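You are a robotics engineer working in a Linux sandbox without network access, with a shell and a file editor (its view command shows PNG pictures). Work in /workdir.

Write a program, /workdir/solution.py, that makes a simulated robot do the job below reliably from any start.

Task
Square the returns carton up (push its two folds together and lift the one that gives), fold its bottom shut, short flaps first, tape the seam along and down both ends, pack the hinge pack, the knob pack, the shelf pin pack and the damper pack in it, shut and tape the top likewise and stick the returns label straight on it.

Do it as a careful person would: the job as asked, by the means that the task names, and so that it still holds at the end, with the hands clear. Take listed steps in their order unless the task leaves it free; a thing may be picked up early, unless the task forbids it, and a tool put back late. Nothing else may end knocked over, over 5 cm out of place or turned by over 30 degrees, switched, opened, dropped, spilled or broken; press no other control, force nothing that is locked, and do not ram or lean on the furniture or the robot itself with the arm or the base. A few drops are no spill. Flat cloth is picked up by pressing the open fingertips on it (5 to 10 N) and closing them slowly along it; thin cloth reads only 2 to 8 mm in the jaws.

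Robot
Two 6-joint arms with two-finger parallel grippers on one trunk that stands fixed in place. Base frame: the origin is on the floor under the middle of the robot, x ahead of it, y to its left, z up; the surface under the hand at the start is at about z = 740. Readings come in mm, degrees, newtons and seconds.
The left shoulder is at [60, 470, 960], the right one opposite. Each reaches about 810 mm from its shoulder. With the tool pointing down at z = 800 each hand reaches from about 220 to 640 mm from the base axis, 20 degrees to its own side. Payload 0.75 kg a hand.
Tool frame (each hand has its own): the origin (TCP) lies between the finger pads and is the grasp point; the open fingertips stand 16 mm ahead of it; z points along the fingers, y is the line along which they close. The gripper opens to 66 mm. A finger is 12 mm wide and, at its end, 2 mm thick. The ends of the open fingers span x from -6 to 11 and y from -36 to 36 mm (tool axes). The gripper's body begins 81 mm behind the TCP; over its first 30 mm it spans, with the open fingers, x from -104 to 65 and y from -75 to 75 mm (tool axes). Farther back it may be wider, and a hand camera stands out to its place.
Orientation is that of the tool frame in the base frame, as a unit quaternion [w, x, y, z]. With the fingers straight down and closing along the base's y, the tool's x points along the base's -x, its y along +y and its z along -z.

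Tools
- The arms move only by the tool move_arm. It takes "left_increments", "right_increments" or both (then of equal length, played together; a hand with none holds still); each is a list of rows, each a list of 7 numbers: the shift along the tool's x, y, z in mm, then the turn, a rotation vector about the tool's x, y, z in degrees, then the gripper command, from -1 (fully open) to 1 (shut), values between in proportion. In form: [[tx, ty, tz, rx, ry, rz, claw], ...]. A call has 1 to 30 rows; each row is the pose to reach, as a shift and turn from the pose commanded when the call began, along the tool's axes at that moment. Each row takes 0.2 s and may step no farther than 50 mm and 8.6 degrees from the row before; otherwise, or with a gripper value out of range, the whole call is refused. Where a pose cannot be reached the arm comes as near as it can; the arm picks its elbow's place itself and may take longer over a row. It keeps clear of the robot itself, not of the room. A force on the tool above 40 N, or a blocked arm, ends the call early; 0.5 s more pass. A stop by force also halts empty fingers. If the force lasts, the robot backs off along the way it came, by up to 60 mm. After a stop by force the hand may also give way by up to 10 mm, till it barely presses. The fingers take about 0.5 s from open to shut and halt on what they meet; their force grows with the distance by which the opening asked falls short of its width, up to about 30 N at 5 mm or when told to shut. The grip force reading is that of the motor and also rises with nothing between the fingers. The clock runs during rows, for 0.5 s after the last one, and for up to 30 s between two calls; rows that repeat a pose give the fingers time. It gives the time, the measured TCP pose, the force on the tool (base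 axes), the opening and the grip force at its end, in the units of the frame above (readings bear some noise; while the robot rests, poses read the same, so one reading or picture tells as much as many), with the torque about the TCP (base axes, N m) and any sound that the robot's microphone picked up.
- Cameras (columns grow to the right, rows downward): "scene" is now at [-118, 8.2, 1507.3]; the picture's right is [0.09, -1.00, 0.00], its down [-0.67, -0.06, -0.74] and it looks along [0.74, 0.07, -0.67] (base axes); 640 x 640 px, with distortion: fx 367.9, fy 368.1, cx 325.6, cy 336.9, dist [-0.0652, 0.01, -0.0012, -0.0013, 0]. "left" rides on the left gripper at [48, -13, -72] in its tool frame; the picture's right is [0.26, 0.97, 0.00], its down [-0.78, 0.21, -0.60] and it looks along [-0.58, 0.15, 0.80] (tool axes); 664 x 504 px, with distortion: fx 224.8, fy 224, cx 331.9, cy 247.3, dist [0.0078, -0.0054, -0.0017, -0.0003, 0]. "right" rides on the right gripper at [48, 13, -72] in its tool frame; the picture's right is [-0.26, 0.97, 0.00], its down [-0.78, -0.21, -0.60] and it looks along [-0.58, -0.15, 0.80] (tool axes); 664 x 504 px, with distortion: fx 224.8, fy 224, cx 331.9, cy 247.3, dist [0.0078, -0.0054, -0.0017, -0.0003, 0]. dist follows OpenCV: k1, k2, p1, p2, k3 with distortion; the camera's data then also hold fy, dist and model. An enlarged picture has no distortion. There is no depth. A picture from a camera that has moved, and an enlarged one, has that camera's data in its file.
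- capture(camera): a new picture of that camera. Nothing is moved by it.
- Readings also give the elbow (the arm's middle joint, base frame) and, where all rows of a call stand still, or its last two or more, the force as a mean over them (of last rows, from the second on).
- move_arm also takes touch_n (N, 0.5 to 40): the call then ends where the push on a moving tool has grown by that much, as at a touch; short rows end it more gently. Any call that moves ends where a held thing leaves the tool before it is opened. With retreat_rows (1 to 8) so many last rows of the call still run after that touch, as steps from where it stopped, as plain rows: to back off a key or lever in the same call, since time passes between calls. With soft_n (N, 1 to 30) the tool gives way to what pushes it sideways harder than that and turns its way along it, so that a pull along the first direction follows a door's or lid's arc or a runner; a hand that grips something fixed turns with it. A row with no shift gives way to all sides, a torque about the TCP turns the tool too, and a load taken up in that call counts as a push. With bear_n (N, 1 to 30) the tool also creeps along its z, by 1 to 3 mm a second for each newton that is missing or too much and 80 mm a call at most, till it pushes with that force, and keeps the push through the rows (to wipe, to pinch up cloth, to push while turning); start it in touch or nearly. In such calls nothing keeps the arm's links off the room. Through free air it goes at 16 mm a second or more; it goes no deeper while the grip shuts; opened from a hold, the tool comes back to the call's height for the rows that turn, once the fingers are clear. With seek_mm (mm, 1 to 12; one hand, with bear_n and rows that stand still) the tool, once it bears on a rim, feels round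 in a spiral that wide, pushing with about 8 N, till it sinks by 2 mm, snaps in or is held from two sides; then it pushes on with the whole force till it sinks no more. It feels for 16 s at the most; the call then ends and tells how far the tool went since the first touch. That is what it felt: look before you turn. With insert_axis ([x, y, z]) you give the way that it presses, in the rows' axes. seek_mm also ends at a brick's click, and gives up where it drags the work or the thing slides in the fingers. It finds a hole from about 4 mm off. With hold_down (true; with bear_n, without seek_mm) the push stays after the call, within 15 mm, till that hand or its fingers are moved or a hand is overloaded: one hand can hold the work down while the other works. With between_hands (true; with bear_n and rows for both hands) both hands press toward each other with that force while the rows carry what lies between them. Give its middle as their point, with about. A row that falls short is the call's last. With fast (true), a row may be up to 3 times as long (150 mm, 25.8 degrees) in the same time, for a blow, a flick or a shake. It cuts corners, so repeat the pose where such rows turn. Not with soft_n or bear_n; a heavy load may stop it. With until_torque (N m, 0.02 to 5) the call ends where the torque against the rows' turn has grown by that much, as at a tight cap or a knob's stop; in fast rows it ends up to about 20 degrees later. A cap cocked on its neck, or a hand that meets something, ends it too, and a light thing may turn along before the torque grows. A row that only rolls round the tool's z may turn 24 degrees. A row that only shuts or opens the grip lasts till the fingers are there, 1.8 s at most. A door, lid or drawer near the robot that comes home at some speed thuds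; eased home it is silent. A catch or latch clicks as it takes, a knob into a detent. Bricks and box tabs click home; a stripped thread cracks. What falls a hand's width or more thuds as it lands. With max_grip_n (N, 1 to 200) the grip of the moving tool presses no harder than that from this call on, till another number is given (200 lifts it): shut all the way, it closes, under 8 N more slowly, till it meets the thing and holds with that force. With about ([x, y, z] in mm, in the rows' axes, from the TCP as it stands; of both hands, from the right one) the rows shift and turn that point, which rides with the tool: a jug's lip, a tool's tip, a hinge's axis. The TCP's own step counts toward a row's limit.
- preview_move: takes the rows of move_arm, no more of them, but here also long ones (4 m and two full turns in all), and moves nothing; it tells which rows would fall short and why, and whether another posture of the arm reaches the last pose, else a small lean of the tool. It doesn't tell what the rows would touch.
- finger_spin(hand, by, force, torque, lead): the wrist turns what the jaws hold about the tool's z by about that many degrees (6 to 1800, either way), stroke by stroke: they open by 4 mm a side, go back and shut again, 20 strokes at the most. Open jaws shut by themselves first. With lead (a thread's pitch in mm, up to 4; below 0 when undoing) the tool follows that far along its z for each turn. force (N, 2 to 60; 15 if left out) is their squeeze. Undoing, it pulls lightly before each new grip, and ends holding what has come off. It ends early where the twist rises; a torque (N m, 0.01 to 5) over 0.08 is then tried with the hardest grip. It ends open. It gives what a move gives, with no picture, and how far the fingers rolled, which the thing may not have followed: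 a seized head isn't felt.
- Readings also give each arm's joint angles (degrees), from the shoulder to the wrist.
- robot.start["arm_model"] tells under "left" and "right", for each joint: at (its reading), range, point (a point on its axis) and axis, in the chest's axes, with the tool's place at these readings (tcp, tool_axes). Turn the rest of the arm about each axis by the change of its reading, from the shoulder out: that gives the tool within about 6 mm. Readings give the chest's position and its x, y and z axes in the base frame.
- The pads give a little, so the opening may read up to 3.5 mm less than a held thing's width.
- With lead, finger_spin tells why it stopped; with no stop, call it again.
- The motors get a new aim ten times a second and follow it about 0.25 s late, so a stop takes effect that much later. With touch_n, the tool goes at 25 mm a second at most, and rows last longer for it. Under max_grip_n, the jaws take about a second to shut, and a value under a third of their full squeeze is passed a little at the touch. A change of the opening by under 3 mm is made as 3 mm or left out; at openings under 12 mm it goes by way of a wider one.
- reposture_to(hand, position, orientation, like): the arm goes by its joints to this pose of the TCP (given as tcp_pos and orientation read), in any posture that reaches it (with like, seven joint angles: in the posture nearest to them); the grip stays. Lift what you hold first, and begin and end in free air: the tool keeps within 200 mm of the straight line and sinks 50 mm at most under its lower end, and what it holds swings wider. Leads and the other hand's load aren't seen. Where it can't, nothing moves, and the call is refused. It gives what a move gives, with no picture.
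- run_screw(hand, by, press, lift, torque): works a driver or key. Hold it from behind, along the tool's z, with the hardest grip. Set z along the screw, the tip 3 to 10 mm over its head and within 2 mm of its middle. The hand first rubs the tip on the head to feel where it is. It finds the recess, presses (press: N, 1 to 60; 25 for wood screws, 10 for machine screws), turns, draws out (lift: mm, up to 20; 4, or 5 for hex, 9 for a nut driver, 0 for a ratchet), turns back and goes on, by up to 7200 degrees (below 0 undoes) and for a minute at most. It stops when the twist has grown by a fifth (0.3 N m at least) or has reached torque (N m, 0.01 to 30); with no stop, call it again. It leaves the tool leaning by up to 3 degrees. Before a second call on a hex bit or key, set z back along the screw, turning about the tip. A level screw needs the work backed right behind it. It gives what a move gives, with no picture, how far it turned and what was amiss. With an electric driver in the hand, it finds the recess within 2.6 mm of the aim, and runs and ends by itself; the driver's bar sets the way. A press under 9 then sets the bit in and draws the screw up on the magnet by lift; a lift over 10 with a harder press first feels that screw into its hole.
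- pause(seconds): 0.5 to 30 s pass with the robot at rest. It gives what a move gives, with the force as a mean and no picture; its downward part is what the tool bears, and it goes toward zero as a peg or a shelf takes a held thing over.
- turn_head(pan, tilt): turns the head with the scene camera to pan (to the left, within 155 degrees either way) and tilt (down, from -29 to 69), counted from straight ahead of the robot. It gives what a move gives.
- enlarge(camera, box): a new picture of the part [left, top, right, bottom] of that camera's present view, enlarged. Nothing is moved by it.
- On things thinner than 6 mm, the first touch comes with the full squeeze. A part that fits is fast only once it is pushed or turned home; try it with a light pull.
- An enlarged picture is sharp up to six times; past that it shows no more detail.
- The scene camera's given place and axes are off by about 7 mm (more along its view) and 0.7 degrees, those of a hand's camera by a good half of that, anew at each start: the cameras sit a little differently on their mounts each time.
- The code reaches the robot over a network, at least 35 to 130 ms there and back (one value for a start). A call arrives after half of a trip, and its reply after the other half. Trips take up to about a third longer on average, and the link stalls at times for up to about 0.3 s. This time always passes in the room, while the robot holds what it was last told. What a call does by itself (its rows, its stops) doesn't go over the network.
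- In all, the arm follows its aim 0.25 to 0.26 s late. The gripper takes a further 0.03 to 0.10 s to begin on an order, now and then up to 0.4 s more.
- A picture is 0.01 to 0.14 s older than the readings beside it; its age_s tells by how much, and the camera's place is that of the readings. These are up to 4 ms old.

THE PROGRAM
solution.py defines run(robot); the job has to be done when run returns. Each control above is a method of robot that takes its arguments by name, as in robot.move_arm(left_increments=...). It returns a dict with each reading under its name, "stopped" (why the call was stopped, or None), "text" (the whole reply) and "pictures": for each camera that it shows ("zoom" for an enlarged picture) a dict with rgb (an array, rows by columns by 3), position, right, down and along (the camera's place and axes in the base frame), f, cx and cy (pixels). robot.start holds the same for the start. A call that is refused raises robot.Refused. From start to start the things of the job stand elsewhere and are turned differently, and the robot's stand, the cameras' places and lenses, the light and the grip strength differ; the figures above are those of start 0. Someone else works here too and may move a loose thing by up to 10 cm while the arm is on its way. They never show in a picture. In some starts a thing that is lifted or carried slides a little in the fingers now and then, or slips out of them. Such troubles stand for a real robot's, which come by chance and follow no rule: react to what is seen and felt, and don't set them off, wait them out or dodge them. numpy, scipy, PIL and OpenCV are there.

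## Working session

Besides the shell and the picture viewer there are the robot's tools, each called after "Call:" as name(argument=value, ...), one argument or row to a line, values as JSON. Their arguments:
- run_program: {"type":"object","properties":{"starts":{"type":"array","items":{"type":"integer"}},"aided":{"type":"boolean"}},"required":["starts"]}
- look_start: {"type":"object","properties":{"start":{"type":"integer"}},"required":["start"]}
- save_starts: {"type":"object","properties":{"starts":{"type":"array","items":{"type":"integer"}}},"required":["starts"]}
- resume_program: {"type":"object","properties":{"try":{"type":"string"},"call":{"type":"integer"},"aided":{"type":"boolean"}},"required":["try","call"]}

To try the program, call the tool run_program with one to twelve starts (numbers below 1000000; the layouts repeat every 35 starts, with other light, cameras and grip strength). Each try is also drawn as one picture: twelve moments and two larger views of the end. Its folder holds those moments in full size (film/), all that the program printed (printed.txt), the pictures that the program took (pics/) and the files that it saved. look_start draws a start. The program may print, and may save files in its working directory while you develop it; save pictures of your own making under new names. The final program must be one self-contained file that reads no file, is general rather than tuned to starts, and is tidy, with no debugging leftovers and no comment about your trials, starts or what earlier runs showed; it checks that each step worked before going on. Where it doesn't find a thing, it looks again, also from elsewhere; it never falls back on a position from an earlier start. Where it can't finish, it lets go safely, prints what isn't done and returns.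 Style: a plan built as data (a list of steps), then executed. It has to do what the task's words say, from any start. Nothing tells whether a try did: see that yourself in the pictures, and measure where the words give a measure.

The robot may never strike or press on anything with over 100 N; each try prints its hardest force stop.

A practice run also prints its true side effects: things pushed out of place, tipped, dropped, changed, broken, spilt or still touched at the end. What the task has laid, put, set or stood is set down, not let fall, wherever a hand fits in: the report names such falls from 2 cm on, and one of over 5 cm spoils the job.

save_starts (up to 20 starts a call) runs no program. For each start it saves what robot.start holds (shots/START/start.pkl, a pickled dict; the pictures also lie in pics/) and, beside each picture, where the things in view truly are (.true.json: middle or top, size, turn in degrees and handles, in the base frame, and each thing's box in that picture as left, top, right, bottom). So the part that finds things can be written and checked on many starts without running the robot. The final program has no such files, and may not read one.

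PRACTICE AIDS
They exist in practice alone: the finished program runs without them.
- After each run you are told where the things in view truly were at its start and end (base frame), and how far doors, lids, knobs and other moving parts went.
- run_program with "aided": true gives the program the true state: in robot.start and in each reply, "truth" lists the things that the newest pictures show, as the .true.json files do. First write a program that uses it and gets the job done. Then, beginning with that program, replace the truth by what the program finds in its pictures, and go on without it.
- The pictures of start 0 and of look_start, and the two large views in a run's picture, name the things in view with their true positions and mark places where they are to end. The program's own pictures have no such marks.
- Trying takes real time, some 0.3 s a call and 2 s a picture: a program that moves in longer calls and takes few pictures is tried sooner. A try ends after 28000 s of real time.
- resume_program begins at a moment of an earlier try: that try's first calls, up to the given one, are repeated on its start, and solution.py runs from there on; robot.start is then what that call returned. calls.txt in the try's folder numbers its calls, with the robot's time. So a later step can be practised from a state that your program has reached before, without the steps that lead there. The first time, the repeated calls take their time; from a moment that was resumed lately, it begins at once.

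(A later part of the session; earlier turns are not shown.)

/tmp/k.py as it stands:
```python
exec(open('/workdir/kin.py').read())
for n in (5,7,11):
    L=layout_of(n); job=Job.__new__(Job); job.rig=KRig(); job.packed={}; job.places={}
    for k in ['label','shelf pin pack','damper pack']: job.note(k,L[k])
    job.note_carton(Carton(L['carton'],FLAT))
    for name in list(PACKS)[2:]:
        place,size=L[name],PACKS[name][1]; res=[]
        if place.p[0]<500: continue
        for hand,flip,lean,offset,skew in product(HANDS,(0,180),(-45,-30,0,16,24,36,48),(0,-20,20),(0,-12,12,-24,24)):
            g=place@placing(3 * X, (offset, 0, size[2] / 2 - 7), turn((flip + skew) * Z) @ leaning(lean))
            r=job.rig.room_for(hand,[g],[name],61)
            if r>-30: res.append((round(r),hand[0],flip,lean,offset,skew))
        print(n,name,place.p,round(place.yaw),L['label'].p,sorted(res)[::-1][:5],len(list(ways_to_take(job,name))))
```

```bash
cd /workdir && cat prog/10_arm.py prog/80_tape.py
```

```text
# ---------------------------------------------------------------------- arms

HANDS = ("left", "right")
OPEN = 66.0
TIP = vec(3, 0, 15.5)  # the end of the shut fingers, in the tool frame
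LINKS = [vec(0, 0, 0), vec(59.55, 0, 300), vec(0, 0, 200), vec(0, 0, 100), vec(0, 0, 104.7), vec(0, 0, 95.1)]
LIMITS = np.array([(-175, 175), (-104, 70), (16, 178), (-175, 175), (-105, 126), (-175, 175)], float)
LINK_WEIGHTS = [(1, vec(21, 0, 226), 7.7), (2, vec(0, 0, 106), 3.1), (3, vec(0, 0, 51), 4.0),
                (4, vec(0, 0, 47), 1.1), (5, vec(-12, 0, -15), 5.9)]
STIFFNESS = vec(1.08, 4.7, 4.0, 1.35, 1.5, 0.5)  # N m for each degree that a joint is off its aim
NOTHING = np.zeros((0, 4))
REST = vec(0, -15, 95, 0, 90, 0)  # a posture that leaves the table free


def other_hand(hand):
    return HANDS[hand == "left"]


def joint_turns(axis, degrees):
    """Rotation matrices about the y or z axis for an array of angles."""
    i, j = (0, 1) if axis == 2 else (2, 0)
    R = np.zeros(np.shape(degrees) + (3, 3))
    R[..., axis, axis] = 1
    R[..., i, i] = R[..., j, j] = cos(degrees)
    R[..., j, i] = sin(degrees)
    R[..., i, j] = -R[..., j, i]
    return R


class Arm:
    """One arm: its kinematics, what its readings are off by, and what it was last told.

    Joint angles are always as the motors read them; poses are where the tool truly is.
    """

    def __init__(self, name):
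        self.name = name
        self.side = 1 if name == "right" else -1
        self.shoulder = vec(60, -470 * self.side, 960)
        self.error = np.zeros(12)  # joint zeros, then shift and turn of the shoulder
        self.camera = None  # pose of the hand's camera in the tool frame
        self.joints = REST  # as last read
        self.goal = REST  # where they should be
        self.aim = REST  # what the motors were told, to get them there
        self.drift = np.zeros(6)  # the way that each joint last went, from -1 to 1
        self.effort = np.zeros(6)  # joint torques with which the tool is pressing
        self.opening, self.squeeze = OPEN, 200
        self.load = None  # (weight, its place in the tool frame)
        self.carried = NOTHING  # balls around what the hand holds, in the tool frame

    def chain(self, q):
        """Joint places (the last is the TCP), joint axes and link rotations for postures q."""
        places, joint_axes, links = [self.shoulder + 0 * q[..., :3]], [], []
        R = np.eye(3)
        for k, axis in enumerate((2, 1, 1, 2, 1, 2)):
            sign = self.side if axis == 2 else 1
            R = R @ joint_turns(axis, sign * q[..., k])
            joint_axes.append(sign * R[..., axis])
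            links.append(R)
            places.append(places[-1] + R @ LINKS[k])
        return np.array(places), np.array(joint_axes), links

    def nominal(self, q):
        places, _, links = self.chain(q)
        return Pose(places[-1], links[-1])

    def footing(self, error):
        return placing(self.shoulder, self.shoulder + error[6:9], turn(error[9:]))

    def pose_at(self, q, error=None):
        error = self.error if error is None else error
        return self.footing(error) @ self.nominal(q + error[:6])

    @property
    def pose(self):
        return self.pose_at(self.joints)

    @property
    def target(self):
        return self.pose_at(self.goal)

    def nominal_postures(self, pose):
        """The two wrist postures that give a pose; none if it is too far off."""
        wrist = pose.p - pose.R[:, 2] * (LINKS[4][2] + LINKS[5][2]) - self.shoulder
        upper, fore, span = norm(LINKS[1]), LINKS[2][2] + LINKS[3][2], norm(wrist)
        if not 20 < span < upper + fore:
            return []
        crook = angle_of(LINKS[1][2], LINKS[1][0])
        waist = angle_of(*wrist[:2])
        lift = np.degrees(np.arccos((upper ** 2 + span ** 2 - fore ** 2) / (2 * upper * span)))
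        shoulder = angle_of(wrist[2], norm(wrist[:2])) - lift - crook
        elbow = 180 + crook - np.degrees(np.arccos((upper ** 2 + fore ** 2 - span ** 2) / (2 * upper * fore)))
        M = (turn(waist * Z) @ turn((shoulder + elbow) * Y)).T @ pose.R
        roll, spin = angle_of(M[0, 2], M[1, 2]), angle_of(-M[2, 0], M[2, 1])
        bend = angle_of(M[2, 2], norm(M[:2, 2]))
        return [vec(self.side * waist, shoulder, elbow, self.side * wrap(roll + flip), sign * bend,
                    self.side * wrap(spin + flip)) for flip, sign in ((0, 1), (180, -1))]

    def postures(self, pose, margin=3):
        """The postures within the joints' ranges that bring the tool to a pose."""
        found = [q - self.error[:6] for q in self.nominal_postures(self.footing(self.error).inverse @ pose)]
        return [q for q in found if np.all((q > LIMITS[:, 0] + margin) & (q < LIMITS[:, 1] - margin))]

    def posture(self, pose, near):
        found = self.postures(pose)
        if not found:
            raise Unreachable(f"the {self.name} hand cannot reach {pose.p.round()}")
        return min(found, key=lambda q: np.abs(q - near).sum())

    def track(self, q, poses):
        """Postures, close together, that take the tool from posture q straight through the poses."""
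        way = [q]
        for pose in poses:
            start = self.pose_at(way[-1])
            count = int(max(norm(pose.p - start.p) / 12, norm(turn_of(start.R.T @ pose.R)) / 4)) + 1
            for k in range(count):
                way.append(self.posture(start.toward(pose, (k + 1) / count), way[-1]))
                if np.abs(way[-1] - way[-2]).max() > 35:
                    raise Unreachable(f"the {self.name} wrist would have to flip on the way")
        return np.array(way)

    def torques(self, q, force, at):
        """Joint torques of a force on the tool point `at`."""
        places, joint_axes, links = self.chain(q)
        return np.cross(joint_axes, places[-1] + links[-1] @ at - places[:-1]) @ force / 1000

    def lag(self, q, drift):
        """How far weight and friction keep the joints off their aim."""
        places, joint_axes, links = self.chain(q)
        own = np.zeros(6)
        for k, point, weight in LINK_WEIGHTS:
            lever = np.cross(joint_axes, places[k] + links[k] @ point - places[:-1])
            own[:k + 1] -= weight * lever[:k + 1, 2] / 1000
        extra = self.torques(q, -self.load[0] * Z, self.load[1]) if self.load else np.zeros(6)
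        sag = vec(0, .26, 0, 0, 0, 0) + vec(0, .12, .12, .75, .2, .5) * own + extra / STIFFNESS
        friction = vec(.12, .29, .1, .13, .12, .18) + vec(0, .08, .08, .15, .1, 0) * np.abs(own + extra)
        return sag - drift * friction

    def hand_balls(self, opening):
        """Balls (x, y, z, radius) that cover the hand, in the tool frame."""
        finger = [(3, 1, 11, 4.5), (2, 4, -2, 8), (0, 8, -19, 13), (0, 13, -40, 17), (0, 13, -65, 18)]
        fingers = [(x, side * (opening / 2 + y), z, r) for side in (-1, 1) for x, y, z, r in finger]
        rail = [(x, y, -98, 18) for x in (-16, 16) for y in (-52, -26, 0, 26, 52)]
        rest = [(51, 13 * self.side, -76, 14), (-79, 0, -106, 29), (-45, 0, -115, 18),
                (0, 0, -135, 30), (0, 0, -168, 32), (0, 0, -200, 40)]
        return fingers + rail + rest

    def balls(self, q, opening=None, carried=None):
        """Centres (for each posture in q) and radii of balls that cover the hand, its load and the forearm."""
        places, _, links = self.chain(np.atleast_2d(q) + self.error[:6])
        hand = np.vstack([self.hand_balls(self.opening if opening is None else opening),
                          self.carried if carried is None else carried])
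        along = np.linspace(0, .88, 8)[:, None]
        centres = np.concatenate([places[-1][:, None] + hand[:, :3] @ links[-1].transpose(0, 2, 1),
                                  places[2][:, None] * (1 - along) + places[4][:, None] * along], axis=1)
        return self.footing(self.error) @ centres, np.r_[hand[:, 3], np.full(len(along), 36)]


class Press(Pose):
    """A waypoint at which the tool's point `at` is also to press with a force."""

    def __init__(self, pose, force, at=TIP):
        super().__init__(pose.p, pose.R)
        self.force, self.at = np.asarray(force, float), at
# ---------------------------------------------------------------------- tape

GRIP_POINT = vec(3, 0, 4)  # where the gun's handle lies between the pads


def gun_hold(lean):
    """The tool's pose in the gun's frame, leaning back along the handle."""
    return placing(GRIP_POINT, (-182, HANDLE_AT[1], -8), leaning(lean) @ turn(180 * Z))


def see_gun(job):
    """Finds the gun on the table, at last from right over its handle; gives the hold by which it can be taken."""
    rig = job.rig
    rig.travel("right", REST)
    gun = job.find("tape gun")
    for _ in range(3):
        hold = max(map(gun_hold, (28, 36, 44, 20)), key=lambda hold: np.isfinite(
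            rig.room_for("right", [gun @ hold + 120 * Z, gun @ hold])))
        rig.travel("right", gun @ hold + 80 * Z, [gun @ hold], opening=44)
        above, expected = rig.right.target, gun
        gun = job.find("tape gun", rig.look("right"))
        if apart(gun, expected) < 30 and apart(rig.right.target, above) < 1:
            return hold
    raise Trouble("the tape gun is not where it seems to be")


def take_gun(job):
    """Lifts the gun by its handle, lets it settle in the fingers and sees how it then lies there."""
    rig, hold = job.rig, see_gun(job)
    grasp, job.gun_home = job.places["tape gun"] @ hold, job.gun_home or job.places["tape gun"]
    rig.move(speed=80, dwell=1, right=[grasp + 60 * Z, grasp])
    rig.grip(right=0)
    if abs(rig.width("right") - HANDLE[1]) > 6:
        raise Trouble("the right hand has missed the tape gun's handle")
    job.note_held("right", "tape gun", hold)
    rig.move(speed=80, dwell=3, right=grasp + 120 * Z)
    rig.grip(15, right=0)
    rig.call("pause", seconds=1)
    rig.grip(right=0)
    see_gun_in_hand(job)


def see_gun_in_hand(job):
    """Finds how the gun lies in the fingers, where its weight turns it."""
    rig, hold = job.rig, gun_hold(48)
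    views = [rig.look(at=rig.right.pose @ hold.inverse @ ROLL_AT, span=450), rig.look("right")]

    def sights(change):
        gun = rig.right.pose @ hold.nudged(change).inverse
        return [(view, moved(gun, shape), colour) for view in views
                for shape, colour in ((GUN_SHAPE, "warm"), (GUN_REDS, "red"))]

    change, edges, _ = fit_outlines(sights, (6, 1, 5, 1.5, 12, 4), (40, 24, 12, 6, 3))
    if edges < 50:
        raise Trouble("the tape gun does not lie in the hand as it should")
    job.note_held("right", "tape gun", hold.nudged(change))


def put_gun_back(job):
    """Lays the gun down where it was taken from."""
    rig, home = job.rig, job.gun_home
    pose = home @ (gun_hold(35) - 8 * X)  # the gun slides forward as it lies down
    rig.travel("right", pose + 110 * Z, [pose])
    rig.move(speed=60, right=[pose + 45 * Z, pose])
    job.note_empty("right")
    rig.move(right=pose)
    rig.grip(right=44)
    job.note("tape gun", home)
    rig.move(right=pose + 90 * Z)


def roller(job, x, z, tilt, force=0 * X, y=0, pry=0):
    """The right hand with the gun's roller at a place on the carton.

    The long handle pries the jaws open and so turns in them; the hand makes up for it by the angle `pry`.
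    """
    pose, hold = job.carton.pose, job.held["right"][1]
    tool = pose @ Pose((x, y, z), axes(-Y, x=cos(tilt) * X - sin(tilt) * Z)) @ hold
    way = np.sign(np.cross(hold.inverse.p, force @ pose.R.T @ tool.R)[2])
    return Press(tool @ Pose(R=turn(way * pry * Z)), pose.R @ force, hold.inverse.p)


def stroke(job, places, force, y=0, pressing=False):
    """Rolls tape on through places (x, z, tilt), and once more if it is not heard to come off the roll.

    Gives the angle by which the gun has pried.
    """
    rig, clear, pry = job.rig, np.r_[-12 * unit(force)[::2], 0], 0
    silent = set(range(1, len(places)))
    for again in range(3):
        if again:
            rig.move(speed=70, right=[roller(job, *places[-1]), roller(job, *places[-1] + clear)])
        if again or not pressing:
            rig.move(speed=70, right=roller(job, *places[0] + clear))
            see_gun_in_hand(job)
            width = rig.width("right")
            rig.move(speed=40, right=[roller(job, *places[0] + clear, y=y), roller(job, *places[0], y=y)])
            rig.move(speed=40, right=roller(job, *places[0], force, y))
            pry = 9.5 * np.sqrt(np.clip(rig.width("right") - width - .25, 0, 2)) + 2 * again * bool(force[0])
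        for k in range(1, len(places)):
            if force[2]:
                nose = job.held["right"][1].inverse.p
                places[:, 1] += .6 * np.clip((rig.right.pose @ nose - rig.right.target @ nose)[2], -8, 8)
            rig.heard = ""
            rig.move(speed=40, right=roller(job, *places[k], force, y, pry))
            silent -= {k} if "rip" in rig.heard else set()
        if not silent:
            break
    return pry


def run_gun(job):
    """Rolls the tape up the far end, along the seam and down the near end, while the left hand holds the flaps."""
    rig, pose = job.rig, job.carton.pose
    end, top, tail = END + ROLLER, TOP + ROLLER, 7 if job.packed else -2
    on_seam = pose @ placing(TIP, (-76, 0, TOP), leaning(38))
    beside = pose @ placing(TIP, (-40, 60, TOP), axes((.5, -.87, -1.05), x=Z))
    rig.travel("left", on_seam + 75 * Z, [on_seam], opening=OPEN)
    job.check_carton()
    rig.move(speed=60, dwell=1, left=Press(on_seam, -16 * Z))
    if (pose.inverse @ rig.left.pose @ TIP)[2] > TOP + 10:
        raise Trouble("the flaps do not go flat")
    job.note_carton(job.carton.but(upper=90))

    rig.travel("right", roller(job, end + 35, 30, 98), [roller(job, 0, top, 75), roller(job, -end, 0, 38)])
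    rig.move(left=Press(on_seam, pose.R @ (2, 0, -20)))
    stroke(job, vec((end, tail, 110), (end, 42, 106)), -7 * X, -3)
    rig.move(speed=60, right=[roller(job, end + 6, 44, 104), roller(job, end + 6, top + 12, 94)],
             left=Press(on_seam, -18 * Z))
    stroke(job, np.linspace((114, top, 80), (34, top, 78), 3), -9 * Z, 3)

    rig.move(speed=80, left=[on_seam, on_seam + pose.R @ (-20, 0, 50)])
    rig.travel("left", beside + 50 * Z, [beside], opening=0)
    rig.move(speed=60, left=[beside, Press(beside, -18 * Z)])
    level = (pose.inverse @ rig.right.target @ job.held["right"][1].inverse).p[2]
    stroke(job, np.linspace((34, level, 78), (-116, level, 66), 4), -9 * Z, 3, pressing=True)
    rig.move(speed=60, right=[roller(job, -116, level + 8, 62), roller(job, -end - 12, level + 8, 40)],
             left=Press(beside, pose.R @ (-2, 0, -18)))
    pry = stroke(job, vec((-end, 33, 24), (-end, tail, 27)), 7 * X, 2)

    rig.heard = ""
    for tilt in (40, 46, 51, 56, 61):  # tips the blade into the tape
        if "snap" not in rig.heard:
            rig.move(speed=50, right=roller(job, -END - max(ROLLER, 29 * sin(tilt - 24.4)), tail, tilt, 6 * X, 2, pry))
    rig.move(speed=50, right=roller(job, -end - 10, tail, 50), left=Press(beside, -18 * Z))
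    rig.move(speed=80, right=[roller(job, -end - 45, 10, 56), roller(job, -end - 45, 60, 60, y=-170)])
    rig.move(left=[beside, beside + pose.R @ (0, 40, 60)])


def bare_part(job):
    """The part of the seam or of its ends that the tape doesn't cover, if any."""
    rig, pose = job.rig, job.see_carton().pose
    seam = [(x, y, TOP) for x in range(-114, 115, 6) for y in (-7, 7)]
    tails = {end: [(end * END, y, z) for z in range(22, 48, 5) for y in (-7, 7)] for end in ENDS.values()}
    near = rig.last_view
    rig.travel("right", pose @ Pose((190, -30, 60), axes((-.2, .3, -1), x=X)), opening=44)
    parts = (("seam", near, seam), ("near end", near, tails[-1]), ("far end", rig.look("right"), tails[1]))
    return next((part for part, view, points in parts if view.shows("tape", pose @ points).mean() < .85), None)


def tape(job):
    """Tapes the seam along and down both ends, and leaves the gun in its place."""
    if not job.again or bare_part(job):
        take_gun(job)
        job.see_carton()
        run_gun(job)
        put_gun_back(job)
        part = bare_part(job)
        if part:
            raise Trouble(f"the tape does not cover the {part}")
    for _ in range(3):
        see_gun(job)
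        if apart(job.places["tape gun"] @ Pose(ROLL_AT), job.gun_home @ Pose(ROLL_AT)) < 35:
            return
        take_gun(job)
        put_gun_back(job)
    raise Trouble("the tape gun does not stay in its place")


# --------------------------------------------------------------------- label

def laying(label, hold):
    """The hand that holds a label: over the place where it goes, at that place, and clear of it again."""
    return [label @ (hold + shift) for shift in ((28, 0, 85), (0, 0, 0), (-110, 0, 45))]


def dabbing(label, pitch):
    """Open fingertips that press a label down at its far end, in its middle and at its near end."""
    def at(x, height, force):
        return Press(label @ placing(TIP, (x, 0, height), from_end(1, pitch, 180)), -force * Z)

    dab = [(15, 0), (2, 0), (0, 12), (2, 0), (15, 0)]
    return [at(40, 40, 0), *(at(x, *step) for x in (40, 0, -40) for step in dab), at(-40, 50, 0)]


def label_ways(job):
    """The ways to bring the label to the carton: hand, hold, its poses at the feeder, goal, the other hand's poses."""
    rig, source = job.rig, job.places["label"]
    for hand, skew, pitch, side in product(HANDS, (0, 20), (27, 33, 40), (1, -1)):
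        end = ENDS[hand]
        R = turn(skew * end * Z) @ axes((cos(pitch), 0, -sin(pitch)), x=side * end * Y)
        hold = placing((3, 0, 9), -48 * X, R)
        way = [source @ (hold + shift) for shift in ((-35, 0, 15), (-20, 0, 0), (0, 0, 0), (-100, 0, 50))]
        for flap in (FAR, NEAR) if rig.room_for(hand, way, ["label"], 34) > 6 else ():
            goal = job.carton.pose @ Pose((0, 42 * flap, TOP), turn((90 + 90 * end) * Z))
            if rig.room_for(hand, laying(goal, hold), ["carton"], 0) > 6:
                for dabs in (dabbing(goal, pitch) for pitch in (72, 58, 44, 30)):
                    if rig.room_for(other_hand(hand), dabs, ["carton", *PACKS], 44) > 6:
                        yield hand, hold, way, goal, dabs


def make_way_for_label(job):
    """Moves the carton, if need be, so that a hand gets at both the label and the carton's top."""
    def will_do(pose):
        job.note_carton(carton.but(pose=pose))
        way = next(label_ways(job), None)
        job.note_carton(carton)
        return way is not None

    for _ in range(4):
        carton = job.see_carton()
        if will_do(carton.pose):
            return
        touch = placing(TIP, carton.pose.p + TOP * Z, leaning(0))
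        for x, y in in_order(np.hypot, range(-60, 61, 30), range(-200, 41, 40)):
            shift, pose = vec(x, y, 0), carton.pose + (x, y, 0)
            if (gap_to(others_than(job, "carton"), np.vstack(carton.but(pose=pose).shape)) > 30
                    and all(will_do(pose + off) for off in (0 * X, 12 * X, -12 * X, 12 * Y, -12 * Y))):
                drag(job.rig, OPEN, 13, right=(touch, touch + shift))
                job.note_carton(carton.but(pose=pose))
                break
        else:
            shove(job, "bench")
    raise Trouble("no hand can bring the label to the carton")


def see_label(job, near):
    """The label's pose, if it is seen about there; fingers may hide much of it."""
    view = job.rig.look(at=near.p, span=330)
    change, edges, _ = fit_outlines(lambda x: [(view, moved(near.slid(x), LABEL_SHAPE), "white")],
                                    (15, 15, 10), (40, 20, 8, 3))
    pose = near.slid(change)
    white = view.shows("white", pose @ [(x, y, 0) for x in range(10, 51, 10) for y in range(-30, 31, 10)])
    return pose if edges > 25 and white.mean() > .25 else None


def peel_label(job):
    """Draws the label off its feeder."""
    rig = job.rig
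    rig.rest()
    source = job.find("label")
    make_way_for_label(job)
    hand, hold, way, *job.label_goal = next(label_ways(job))
    rig.travel(other_hand(hand), REST)
    rig.travel(hand, way[0], way[1:], opening=34)
    seen = see_label(job, source)
    if apart(seen, source) > 12 if seen else not job.again:
        raise Trouble("the label feeder has been moved")
    rig.move(speed=40, **{hand: way[1:3]})
    rig.grip(**{hand: 0})
    job.note_held(hand, "label", hold)
    rig.move(speed=35, **{hand: way[3]})


def stick_label(job):
    """Lays the label on a long flap, far end first, and has the other hand press it on."""
    rig = job.rig
    if not job.held:
        peel_label(job)
    (hand, (_, hold)), = job.held.items()
    other, (goal, dabs) = other_hand(hand), job.label_goal
    over, *onward = laying(goal, hold)
    rig.travel(hand, over, onward)
    rig.move(speed=60, **{hand: goal @ hold + 10 * Z})
    seen = see_label(job, goal + 2 * Z)
    job.note_empty(hand)
    if not seen:
        raise Trouble("the label is not in the fingers")
    hold = seen.inverse @ (goal + 2 * Z) @ hold
    rig.move(speed=40, **{hand: [goal @ hold + 10 * Z, goal @ hold + 4 * Z]})

    rig.travel(other, dabs[0], dabs[1:], opening=44)
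    rig.move(speed=50, **{other: dabs[1:4]})
    rig.grip(**{hand: 10})
    rig.move(speed=30, **{hand: goal @ (hold + (-30, 0, 10))})
    rig.move(**{hand: laying(goal, hold)[-1]})
    for part in (dabs[4:9], dabs[9:14], dabs[14:]):
        rig.move(speed=70, dwell=1, **{other: part})
    for hand in (other, hand):
        rig.travel(hand, REST)
    seen = see_label(job, goal)
    carton = job.carton.fitted([rig.look(at=job.carton.pose.p, span=640)])
    if not seen or abs(wrap(seen.yaw - carton.pose.yaw, 180)) > 6:
        raise Trouble("the label does not lie straight on the carton")
```

```bash
cd /workdir && ls dev && cat build.py && cat dev/p.py dev/sw.py dev/k.py && cat ed.py && ls runs | tail -20
```

```text
c0.py
f1.py
f2.py
f3.py
f4.py
f5.py
f6.py
f7.py
g1.py
g2.py
g3.py
harness.py
k.py
k1.py
k2.py
l1.py
l2.py
noleft.py
p.py
s1.py
s2.py
s3.py
sw.py
t0.py
t1.py
t2.py
t3.py
t4.py
t5.py
t6.py
t7.py
u1.py
v_draw.py
x.py
x1.py
"""build.py            -> final solution
   build.py EXP [RUN:start:MARK[:UNTIL] ...] -> development solution"""
import sys,glob,base64,zlib,pickletools,os
src='\n\n'.join(open(f).read() for f in sorted(glob.glob('/workdir/prog/*.py')))
if len(sys.argv)>1:
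    state=[]
    for a in sys.argv[2:]:
        r=a.split(':'); d=glob.glob(f'/workdir/runs/{int(r[0]):03d}_start{r[1]}')[0]
        raw=open(f'{d}/mark_{r[2]}.pkl','rb').read(); state.append((base64.b64encode(zlib.compress(raw)),int(r[3]) if len(r)>3 else 99))
        print('try',d.split('/')[-1],'call',next(a for o,a,_ in pickletools.genops(raw) if o.name.startswith('BININT')))
    src+=open('/workdir/dev/harness.py').read()+f'\nSTATE={state!r}\nUNTIL={os.environ.get("U",99)}\n'+''.join(open(f'/workdir/dev/{e}.py').read() for e in sys.argv[1].split('+'))
compile(src,'solution.py','exec')
open(os.environ.get('OUT','/workdir/solution.py'),'w').write(src)
def print(*a):
    log('PRINT', *a); builtins.print(*a)
    if sys.exc_info()[1] and not isinstance(sys.exc_info()[1], Trouble): log(traceback.format_exc()[-1500:])
def fresh(): return {k: SPY.truth[k] for k in getattr(SPY, 'fresh', [])}
def true_place(name, T):
    k = {'tape gun': 'red tape gun', 'label': 'returns label'}.get(name, name)
    if k not in T: return None
    P = Pose(T[k]['centre'], turn((T[k]['yaw'] + 90 * (name == 'label')) * Z))
    return P @ Pose((141.5, -50, 0)) if name == 'tape gun' else P
def brief(P): return f'({P.p[0]:.0f},{P.p[1]:.0f},{P.yaw:.0f})'
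def delta(A, B): return f'err({A.p[0] - B.p[0]:.1f},{A.p[1] - B.p[1]:.1f},{wrap(A.yaw - B.yaw, 180):.1f})'
def ints(a): return ','.join(f'{x:.0f}' for x in a)
if 'DRY' not in globals():
    _look = Rig.look
    def look(s, camera='scene', at=None, span=500):
        v = _look(s, camera, at, span); v.n = SPY.n
        ok, png = cv2.imencode('.png', v.rgb)
        with open('views.pkl', 'ab') as f: pickle.dump((SPY.n, camera, {**SPY.picture, 'rgb': png, 'balance': v.balance}, v.pose, {h: (a.joints, a.pose) for h, a in s.arms.items()}, fresh()), f)
        return v
    Rig.look = look
    _find = Job.find
    def find(s, name, *views):
        P = _find(s, name, *views); Q = true_place(name, SPY.truth)
        if s.rig.left.camera: log(f'  #{SPY.n} {name} {brief(P)}', Q and delta(P, Q) + '?' * (true_place(name, fresh()) is None))
        return P
    Job.find = find
    _see = Job.see_carton
    def see(s, *g, **k):
        n0 = SPY.n; g = g or (s.carton,)
        with open('sees.pkl', 'ab') as f: pickle.dump((n0, g, k.get('hands', ())), f)
        C = _see(s, *g, **k); Q = carton_truth(fresh(), C.pose.yaw) if fresh() else None
        if s.rig.left.camera: log(f'  #{SPY.n} carton {brief(C.pose)} c{C.corner:.0f} [{ints(C.upper)}]', Q and f'{delta(C.pose, Q.pose)} c{Q.corner:.0f} [{ints(Q.upper)}]' + (f' TILT {Q.tilt:.0f}' if getattr(Q, 'tilt', 0) > 2 else ''))
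        return C
    Job.see_carton = see
    _cal = calibrate
    def calibrate(job, *a):
        t = time.process_time(); _cal(job, *a); log(f'  cal {time.process_time() - t:.0f}s head', job.rig.head_error, *[f'\n   {h} {a.error} {a.camera.p}' for h, a in job.rig.arms.items()])
    _feel = feel_level
    def feel_level(rig, hand, pose):
        h = _feel(rig, hand, pose); log(f'  #{SPY.n} feel {hand} {h:.1f}'); return h
    _gun = see_gun_in_hand
    def see_gun_in_hand(job):
        _gun(job); h = job.held['right'][1]; d = gun_hold(48).inverse @ h; g = SPY.truth.get('red tape gun'); G = job.rig.right.pose @ h.inverse
        log(f'  #{SPY.n} hold', d.p, turn_of(d.R), 'w', job.rig.width('right'), *(('err', G @ vec(-141.5, 50, 0) - g['centre'], G @ vec(-235, 32, 0) - g['handles'][0]) if g else ()))
    _lab = see_label
    def see_label(job, near):
        P = _lab(job, near); Q = true_place('label', fresh()); log(f'  #{SPY.n} label', P and delta(P, near), 'true', P and Q and delta(P, Q)); return P
    _chk = Job.check_carton
    def chk(s):
        try: _chk(s)
        finally: a = s.rig.last_view.agreement(s.carton.shape, 'brown'); a < .86 and log(f'  #{SPY.n} agree {a:.2f}')
    Job.check_carton = chk
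    _mv = Rig.move
    def mv(s, *a, **k):
        h0 = len(s.heard); _mv(s, *a, **k); g = SPY.truth.get('red tape gun')
        if g and sys._getframe(1).f_code.co_name in ('stroke', 'run_gun') and s.right.effort.any() and 'right' in k:
            pose, hold = JOB.carton.pose, JOB.held['right'][1]; CT = carton_truth(SPY.truth if true_carton(fresh()) is None else fresh(), pose.yaw).pose; P = s.right.pose; G = pose.inverse @ P @ hold.inverse
            c, h = CT.inverse @ g['centre'] - G @ vec(-141.5, 50, 0), CT.inverse @ g['handles'][0] - G @ vec(-235, 32, 0)
            F, M = np.array(s.readings['right_ft_force']), np.array(s.readings['right_ft_torque'])
            f1 = (np.cross(P.p - s.right.shoulder, F) / 1000 + M)[2] / (np.cross((P @ hold.inverse).p - s.right.shoulder, pose.R[:, 0])[2] / 1000)
            log(f"    ~{SPY.n} read {ints(G.p)} true {ints(G.p + c + 1.5 * (c - h))} t{g['tilt']} Fz{F[2]:.0f} F1 {f1:.1f} w{s.width('right')} {s.heard[h0:]}")
    Rig.move = mv
def experiment(job, rig):
    for i, step in enumerate(PLAN):
        if getattr(job, 'step', 0) <= i < UNTIL:
            log(f'-{i} {step[0]} #{SPY.n} t{SPY.t:.0f}')
            pickle.dump((SPY.n, JOB), open(f'mark_{i}.pkl', 'wb'))
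            if not carry_out(job, *step): log('GAVE UP'); return
            job.step = i + 1
    pickle.dump((SPY.n, JOB), open(f'mark_{job.step}.pkl', 'wb')); log(f'END #{SPY.n} t{SPY.t:.0f}')

def swing_over(job, hands, poses, force):
    rig = job.rig
    force = FORCE
    end = Pose((*job.spots["bench"].p[:2], poses[-1].p[2]), poses[-1].R)
    lifted = [pose + LIFT * Z for pose in poses + [end + (poses[-1].p - end.p) * Y, end]]

    def clamp(pose, side):
        return Press(hands(pose, side), -side * force * pose.R[:, 0])

    def tell(pose):
        T = SPY.truth; out = []
        for w in ('left', 'right'):
            try:
                c = pose.inverse @ T[f'returns carton {w} wall']['centre']; f = pose.inverse @ T[f'returns carton {w} top flap']['centre']
                h = 'left' if c[0] < 0 else 'right'; tip = pose.inverse @ rig.arms[h].pose @ TIP
                out.append(f"{h[0]} wall {ints(pose.R @ (c * (0, 1, 1)))} roll {angle_of(-(f - c)[2], (f - c)[1]):.0f} hand {ints(rig.arms[h].pose.p - rig.arms[h].target.p)} tip {ints(tip - c)} F{ints(rig.readings[h + '_ft_force'])}")
            except KeyError: pass
        log(f'  {angle_of(pose.R[2, 2], pose.R[2, 1]):.0f}', ' | '.join(sorted(out)))
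    both(rig, lambda side: [hands(poses[0], side), clamp(poses[0], side)], speed=60, dwell=2); tell(poses[0])
    for part in (lifted[:1], lifted[1:4], lifted[4:7], lifted[7:10], lifted[10:13], lifted[13:16], lifted[16:19], lifted[19:]):
        both(rig, lambda side: [clamp(pose, side) for pose in part], speed=110); tell(part[-1])
    both(rig, lambda side: clamp(end, side), speed=40); tell(end)
    both(rig, lambda side: hands(end, side), speed=40)
    both(rig, lambda side: hands(end, side) + 55 * side * end.R[:, 0], speed=90)
FORCE, LIFT, ATTEMPTS = 15, 32, 1
def sub(f,a,b,n=1):
    import glob
    f=glob.glob(f'/workdir/prog/{f}*')[0] if not f.endswith('.py') else '/workdir/'+f
    s=open(f).read(); assert a in s,(f,a); assert n!=1 or s.count(a)==1,('many',f,a); open(f,'w').write(s.replace(a,b))
def between(f,a,z,b):
    """replaces from a up to (not including) z"""
    import glob
    f=glob.glob(f'/workdir/prog/{f}*')[0] if not f.endswith('.py') else '/workdir/'+f
    s=open(f).read(); i=s.index(a); j=s.index(z,i+1) if z else len(s); open(f,'w').write(s[:i]+b+s[j:])
080_start235
080_start237
081_start245
081_start246
081_start248
081_start250
081_start253
081_start255
081_start256
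081_start257
081_start259
081_start263
081_start267
081_start271
082_start250
082_start271
083_start271
084_start271
085_start271
086_start271
```

```bash
cd /workdir && cat lab.py dry.py pics.py ends.py
```

```text
import glob as _g
for _f in sorted(_g.glob('/workdir/prog/*.py'))+['/workdir/dev/harness.py']: exec(compile(open(_f).read(),_f,'exec'))
log=print
def rd(n): return _g.glob(f'/workdir/runs/{n:03d}_*')[0] if isinstance(n,int) else f'/workdir/runs/{n[0]:03d}_start{n[1]}'
def ld(n,name): return pickle.load(open(f'{rd(n)}/{name}.pkl','rb'))
def calls(n):
    out=[]
    with open(rd(n)+'/calls.pkl','rb') as f:
        while True:
            try: out.append(pickle.load(f))
            except EOFError: return out
def ldview(n,name):
    p,pose,arms,T=ld(n,name); v=View(p); v.pose=pose; return v,arms,T
def sheet(ims,cols,w=None,out='/workdir/my/m.png'):
    if w: ims=[cv2.resize(i,(w,int(i.shape[0]*w/i.shape[1])),interpolation=cv2.INTER_AREA) for i in ims]
    W=max(i.shape[1] for i in ims);H=max(i.shape[0] for i in ims)
    M=np.zeros((H*((len(ims)+cols-1)//cols),W*cols,3),np.uint8)
    for k,i in enumerate(ims): M[(k//cols)*H:(k//cols)*H+i.shape[0],(k%cols)*W:(k%cols)*W+i.shape[1]]=i
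    Image.fromarray(M).save(out)
def sketch(im,view,shape,col=(0,255,0)):
    for solid in shape:
        cv2.polylines(im,[cv2.convexHull(np.round(np.clip(view.pixels(solid),-5000,5000)*8).astype(np.int32))],True,col,1,cv2.LINE_AA,3)
    return im
def truth_of(n):
    T={}
    for f in _g.glob(f'/workdir/shots/{n}/pics/*.true.json'):
        d=json.load(open(f)); d=d if isinstance(d,list) else d.get('things',d)
        for t in d: T[t['name']]=t
    return T
def layout_of(n):
    """true poses of the things of layout n (None where the aid doesn't list them)"""
    T=truth_of(n%35); L={}
    P=lambda k,a=0: Pose(T[k]['centre'],turn((T[k]['yaw']+a)*Z))
    b=T['returns carton back wall']; l=T['returns carton left wall']
    e=unit((np.array(b['centre'])-l['centre'])*(1,1,0)); mid=np.array(b['centre'])-85*e
    L['carton']=Pose((mid[0],mid[1],746.6),axes(-np.cross(Z,e),x=e))
    for k in PACKS: L[k]=P(k) if k in T else None
    L['label']=P('returns label',90) if 'returns label' in T else (P('label feeder',90)@Pose((-26,0,38)) if 'label feeder' in T else None)
    L['tape gun']=P('red tape gun')@Pose((141.5,-50,0)) if 'red tape gun' in T else None
    return L
def views_of(n):
    out=[]
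    with open(rd(n)+'/views.pkl','rb') as f:
        while True:
            try: k,cam,p,pose,arms,T=pickle.load(f)
            except EOFError: return out
            out.append((k,cam,p,pose,arms,T))
def getview(n,call):
    bal=None
    for k,cam,p,pose,arms,T in views_of(n):
        if cam=='scene' and bal is None and 'dist' in p: bal=View({**p,'rgb':cv2.imdecode(p['rgb'],1)}).balance
        if k==call:
            v=View({**p,'rgb':cv2.imdecode(p['rgb'],1)},p.get('balance',bal if cam=='scene' else None)); v.pose=pose; v.arms=arms; v.T=T; v.camera=cam; return v
def show(run,a,b,hands=HANDS):
    for n,name,k,r in calls(run):
        if a<=n<=b and 'left_tcp_pos' in r and name not in('capture','enlarge'):
            print(n,name[:4],f"t{r['t']:.1f}",max([len(v) for v in k.values() if isinstance(v,list)]+[0]),*[f"{h[0]}{np.round(r[h+'_tcp_pos']).astype(int)} F{np.round(r[h+'_ft_force']).astype(int)} w{r[h+'_gripper_width']} g{r[h+'_grip_force']}" for h in ([hands] if isinstance(hands,str) else hands)],(r['stopped'] or '')[:70],r.get('heard',''))
def brief(P): return f'({P.p[0]:.0f},{P.p[1]:.0f},{P.yaw:.0f})'
def ints(a): return ','.join(f'{x:.0f}' for x in a)
"""kinematic dry run of the plan with faked sight; usage: dry.py start..."""
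import os,sys,json,glob,pickle,shutil,subprocess,re
if len(sys.argv)!=2 or sys.argv[1]=='all':
    from concurrent.futures import ThreadPoolExecutor as T
    for out in T(2).map(lambda n:subprocess.run([sys.executable,__file__,str(n)],capture_output=True,text=True,env={**os.environ,'OMP_NUM_THREADS':'1'}),range(35) if sys.argv[1]=='all' else sys.argv[1:]): print((out.stdout+out.stderr[-600:]).strip())
    sys.exit()
N=int(sys.argv[1]); D=f'/tmp/dry{N}'; shutil.rmtree(D,ignore_errors=True); os.makedirs(D); os.chdir(D)
DRY=True; STATE=None; UNTIL=int(os.environ.get('U',99))
exec(open('/workdir/lab.py').read().replace('log=print\n',''))
exec(compile(open('/workdir/dev/p.py').read(),'/workdir/dev/p.py','exec'))
def print(*a): log('PRINT',*a); os.environ.get('V') and log(traceback.format_exc()[-900:].replace('Traceback',''))
ATTEMPTS=1
S0=pickle.load(open(f'/workdir/shots/{N}/start.pkl','rb')); L0=layout_of(N); V0=View(S0['pictures']['scene'])
L0['tape gun']=L0['tape gun'] or find_on_table(V0,**LOOKS['tape gun'])
class Fake:
    class Refused(Exception): pass
    def __init__(s):
        s.A={h:Arm(h) for h in HANDS}; s.t=0
        s.q={h:np.delete(S0[h+'_joint angles'],2) for h in HANDS}; s.w={h:66 for h in HANDS}; s.start=s.reply()
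    def reply(s,**k):
        r=dict(t=s.t,stopped=None,text='',**k)
        for h in HANDS:
            q=s.q[h]+s.A[h].lag(s.q[h],np.zeros(6)) if 'RIG' not in globals() else RIG.arms[h].goal
            P=s.A[h].nominal(q); w=s.w[h]
            if 'JOB' in globals():
                for n,Q in JOB.places.items():
                    if n!='label' and (JOB.held.get(h,[0])[0]==n or norm(Q@(vec(-182,31,0) if n=='tape gun' else 10*Z)-RIG.arms[h].target.p)<27): w=max(w,22 if n=='tape gun' else PACKS[n][1][1])
            r.update({h+'_tcp_pos':P.p,h+'_orientation':np.roll(Rotation.from_matrix(P.R).as_quat(),1),h+'_joint angles':np.insert(q,2,0),h+'_gripper_width':round(w),h+'_ft_force':[0,0,0],h+'_ft_torque':[0,0,0],h+'_grip_force':0})
        return r
    def go(s,h,P,near):
        Q=s.A[h].nominal_postures(P); assert Q,('out of reach',h,P.p)
        q=min(Q,key=lambda q:abs(q-near).sum())
        if abs(q[4])<5 and abs(s.q[h][4])>=5 and np.any(RIG.arms[h].effort): log(f'    !! #{SPY.n} {h} singular')
        s.q[h]=q
    def reposture_to(s,hand,position,orientation,like):
        s.go(hand,Pose(position,Rotation.from_quat(np.roll(orientation,-1)).as_matrix()),np.delete(like,2)); s.t+=1; return s.reply()
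    def move_arm(s,**k):
        for h in HANDS:
            P=s.A[h].nominal(s.q[h]); last=P; rows=k.get(h+'_increments',[]); assert len(rows)<=30
            for row in rows:
                n=P.nudged(row[:6]); assert norm(n.p-last.p)<50 and norm(turn_of(last.R.T@n.R))<8.6,'row too long'; last=n
                s.go(h,n,s.q[h]); s.w[h]=(1-row[6])*33
            if rows: T=.2*len(rows)+.7
        s.t+=T; return s.reply()
    def pause(s,**k): s.t+=k.get('seconds',1); return s.reply()
    turn_head=pause
class FakeView:
    def shows(s,c,p): return np.ones(len(p),bool)
    def silhouette(s,shape): return np.ones((50,50),bool)
    def agreement(s,*a): return 1
    def mask(s,c): return np.ones((50,50))
def _look(s,*a,**k): s.last_view=FakeView(); return s.last_view
Rig.look=_look
Job.find=lambda s,name,*v,**k: s.note(name,s.places.get(name) or L0[name])
def _see(s,*g,**k):
    if s.carton is None: return s.note_carton(Carton(L0['carton'],FLAT))
    f=sys._getframe(1)
    if f.f_code.co_name=='see_lying_carton': f=f.f_back
    if f.f_code.co_name=='draw_near' and 'left' in f.f_locals: g=[s.carton.but(pose=Pose(f.f_locals['goal'].p,(f.f_locals['goal'] if TWO else s.carton.pose).R))]
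    C=s.note_carton((g or [s.carton])[0]); pts=np.vstack([p@(np.array([(x,0,z) for x in np.linspace(-.5,.5,9) for z in (-.5,0,.5)])*z) for p,z in C.plates])
    for n,b in s.rig.obstacles.items():
        if n not in ('table','carton') and n not in s.packed and getattr(s,'step',0)>2 and gap_to(b,pts)<10: log(f'    !! #0 carton near {n}: {gap_to(b,pts):.0f}')
    return C
Job.see_carton=_see; Carton.fitted=lambda s,v:s
_lf=leaflet_in
leaflet_in=lambda v:[(Pose((min(L0['tape gun'].p[0]+165,800)+105,-300,TABLE+150)),(200,760,300))]
def calibrate(job,*a):
    r=np.random.default_rng(N+int(os.environ.get('S',0)))
    for arm in job.rig.arms.values(): arm.error=r.normal(size=12)*vec(.5,.5,.5,2.5,1.5,1.5,3,3,2,.2,.2,.4)
feel_level=lambda rig,hand,pose:(rig.move(**{hand:pose}),0)[1]
see_gun_in_hand=lambda job: job.note_held('right','tape gun',gun_hold(48))
see_label=lambda job,near: near
_sw=swing_over
def swing_over(job,hands,poses,force):
    loc=job.carton.pose.inverse@np.vstack([p@(np.array([(x,0,z) for x in np.linspace(-.5,.5,9) for z in (-.5,0,.5)])*z) for p,z in job.carton.plates])
    pts=np.vstack([(P+15*Z)@loc for P in poses])
    for n,b in job.rig.obstacles.items():
        if n not in ('table','carton') and gap_to(b,pts)<22: log(f'    !! #0 swing near {n}: {gap_to(b,pts):.0f}')
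    _sw(job,hands,poses,force)
_carry=carry
def carry(job,lift,*a): log('CARRY',lift.hand,lift.name,lift.hold.p,a[-2].p); return _carry(job,lift,*a)
_drag=drag
def drag(rig,*a,**k): globals()['TWO']=len(k)>1; log('DRAG',*[(h,w[0].p,w[1].p) for h,w in k.items()]); _drag(rig,*a,**k)
if os.environ.get('M'):
    _r=np.random.default_rng(N*100+int(os.environ.get('S',0))); _when=[_r.integers(0,2)]; ATTEMPTS=2
    for k in PACKS: L0[k]=L0[k]+np.r_[_r.normal(size=2)*4,0]
    def shake(job,name):
        _when[0]-=1
        if _when[0]==-1:
            for _ in range(200):
                a=_r.uniform(0,360); P=job.places[name].slid((*(_r.uniform(40,100)*vec(cos(a),sin(a))),_r.normal()*8))
                if gap_to(others_than(job,name),footprint(name,P))>8 and 240<P.p[0]<640 and P.p[1]<400 and min(norm((P.p-a.shoulder)[:2]) for a in job.rig.arms.values())<680: break
            job.note(name,P); raise Trouble('MOVED')
    _c2=carry; _p2=plan_drag
    def carry(job,lift,*a): shake(job,lift.name); return _c2(job,lift,*a)
    def plan_drag(job,name): w=_p2(job,name); w and shake(job,name); return w
    PLAN[2:13]=[('x',lambda job:job.note_carton(Carton(job.spots['bench']+np.r_[_r.normal(size=2)*5+(5,0),0],92,lower=90)))]*11; UNTIL=17
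    _pr=print
    def print(*a):
        if 'MOVED' not in a[0]: _pr(*a); pickle.dump((0,JOB),open('stuck.pkl','wb'))
import signal
def _alarm(*a): raise Trouble('slow')
signal.signal(signal.SIGALRM,_alarm); signal.alarm(70)
run(Fake())
L=open('log.txt').read()
if os.environ.get('V'): builtins.print(L)
else:
    W={}; step=0
    for l in L.split('Traceback')[0].split('\n'):
        if l.startswith('-'): step=l[1:].split()[0]
        if '!!' in l:
            t=re.sub(r'\s*!! #\d+ ','',l); key=(step,re.sub(r'-?[\d.]+','',t)); v=[float(x) for x in re.findall(r'-?[\d.]+',t)]
            W[key]=(max if 'strain' in t else min)(W.get(key,v),v)
    builtins.print(N,'c%d'%L.count('CARRY')+'d%d'%L.count('DRAG'),*[f"{s}:{k.replace(' near','').replace(' pack','').replace(':','').replace('left','L').replace('right','R').strip()}{v[0] if v else ''};" for (s,k),v in W.items()],*[l for l in L.split('\n') if l.startswith(('PRINT','END'))],L[len(L.split('Traceback')[0]):].strip().split('\n')[-1][-200:])
"""pics.py RUN START COLS WIDTH n n n ... (or a-b): the program's pictures side by side -> my/m.png"""
import sys,glob,cv2,numpy as np,os
run,start,cols,w=map(int,sys.argv[1:5]); ims=[]
fs=sorted(glob.glob(f'/workdir/runs/{run:03d}_start{start}/pics/*.png'))
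for a in sys.argv[5:]:
    kind=''.join(c for c in a if c.isalpha()); a=''.join(c for c in a if not c.isalpha()); lo,hi=(a.split('-')*2)[:2]
    for f in fs:
        n=f.split('/')[-1]
        if int(lo)<=int(n.split('_')[0])<=int(hi) and n.split('_')[1].startswith(kind):
            im=cv2.imread(f); im=cv2.resize(im,(w,im.shape[0]*w//im.shape[1]),interpolation=cv2.INTER_AREA); M=np.zeros((w,w,3),np.uint8); M[:len(im)]=im[:w]
            cv2.putText(M,n[:-4],(4,18),0,.6,(0,255,255),2); ims.append(M)
ims+=[ims[0]*0]*(-len(ims)%cols)
cv2.imwrite(os.environ.get('O','/workdir/my/m.png'),np.vstack([np.hstack(ims[k:k+cols]) for k in range(0,len(ims),cols)]))
"""ends.py RUN: the last enlarged picture of each try, side by side"""
import sys,glob,cv2,numpy as np
ims=[]
for d in sorted(glob.glob(f'/workdir/runs/{int(sys.argv[1]):03d}_*'),key=lambda d:int(d.split('start')[1])):
    f=sorted(glob.glob(d+'/pics/*_zoom.png'),key=lambda f:int(f.split('/')[-1].split('_')[0]))[-1]
    im=cv2.imread(f); h=im.shape[0]; im=cv2.resize(im[h//5:-h//5,h//5:-h//5],(300,300),interpolation=cv2.INTER_AREA)
    cv2.putText(im,d.split('start')[1],(4,20),0,.7,(0,255,255),2); ims.append(im)
ims+=[ims[0]*0]*(-len(ims)%4)
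cv2.imwrite('/workdir/my/m.png',np.vstack([np.hstack(ims[k:k+4]) for k in range(0,len(ims),4)]))
```

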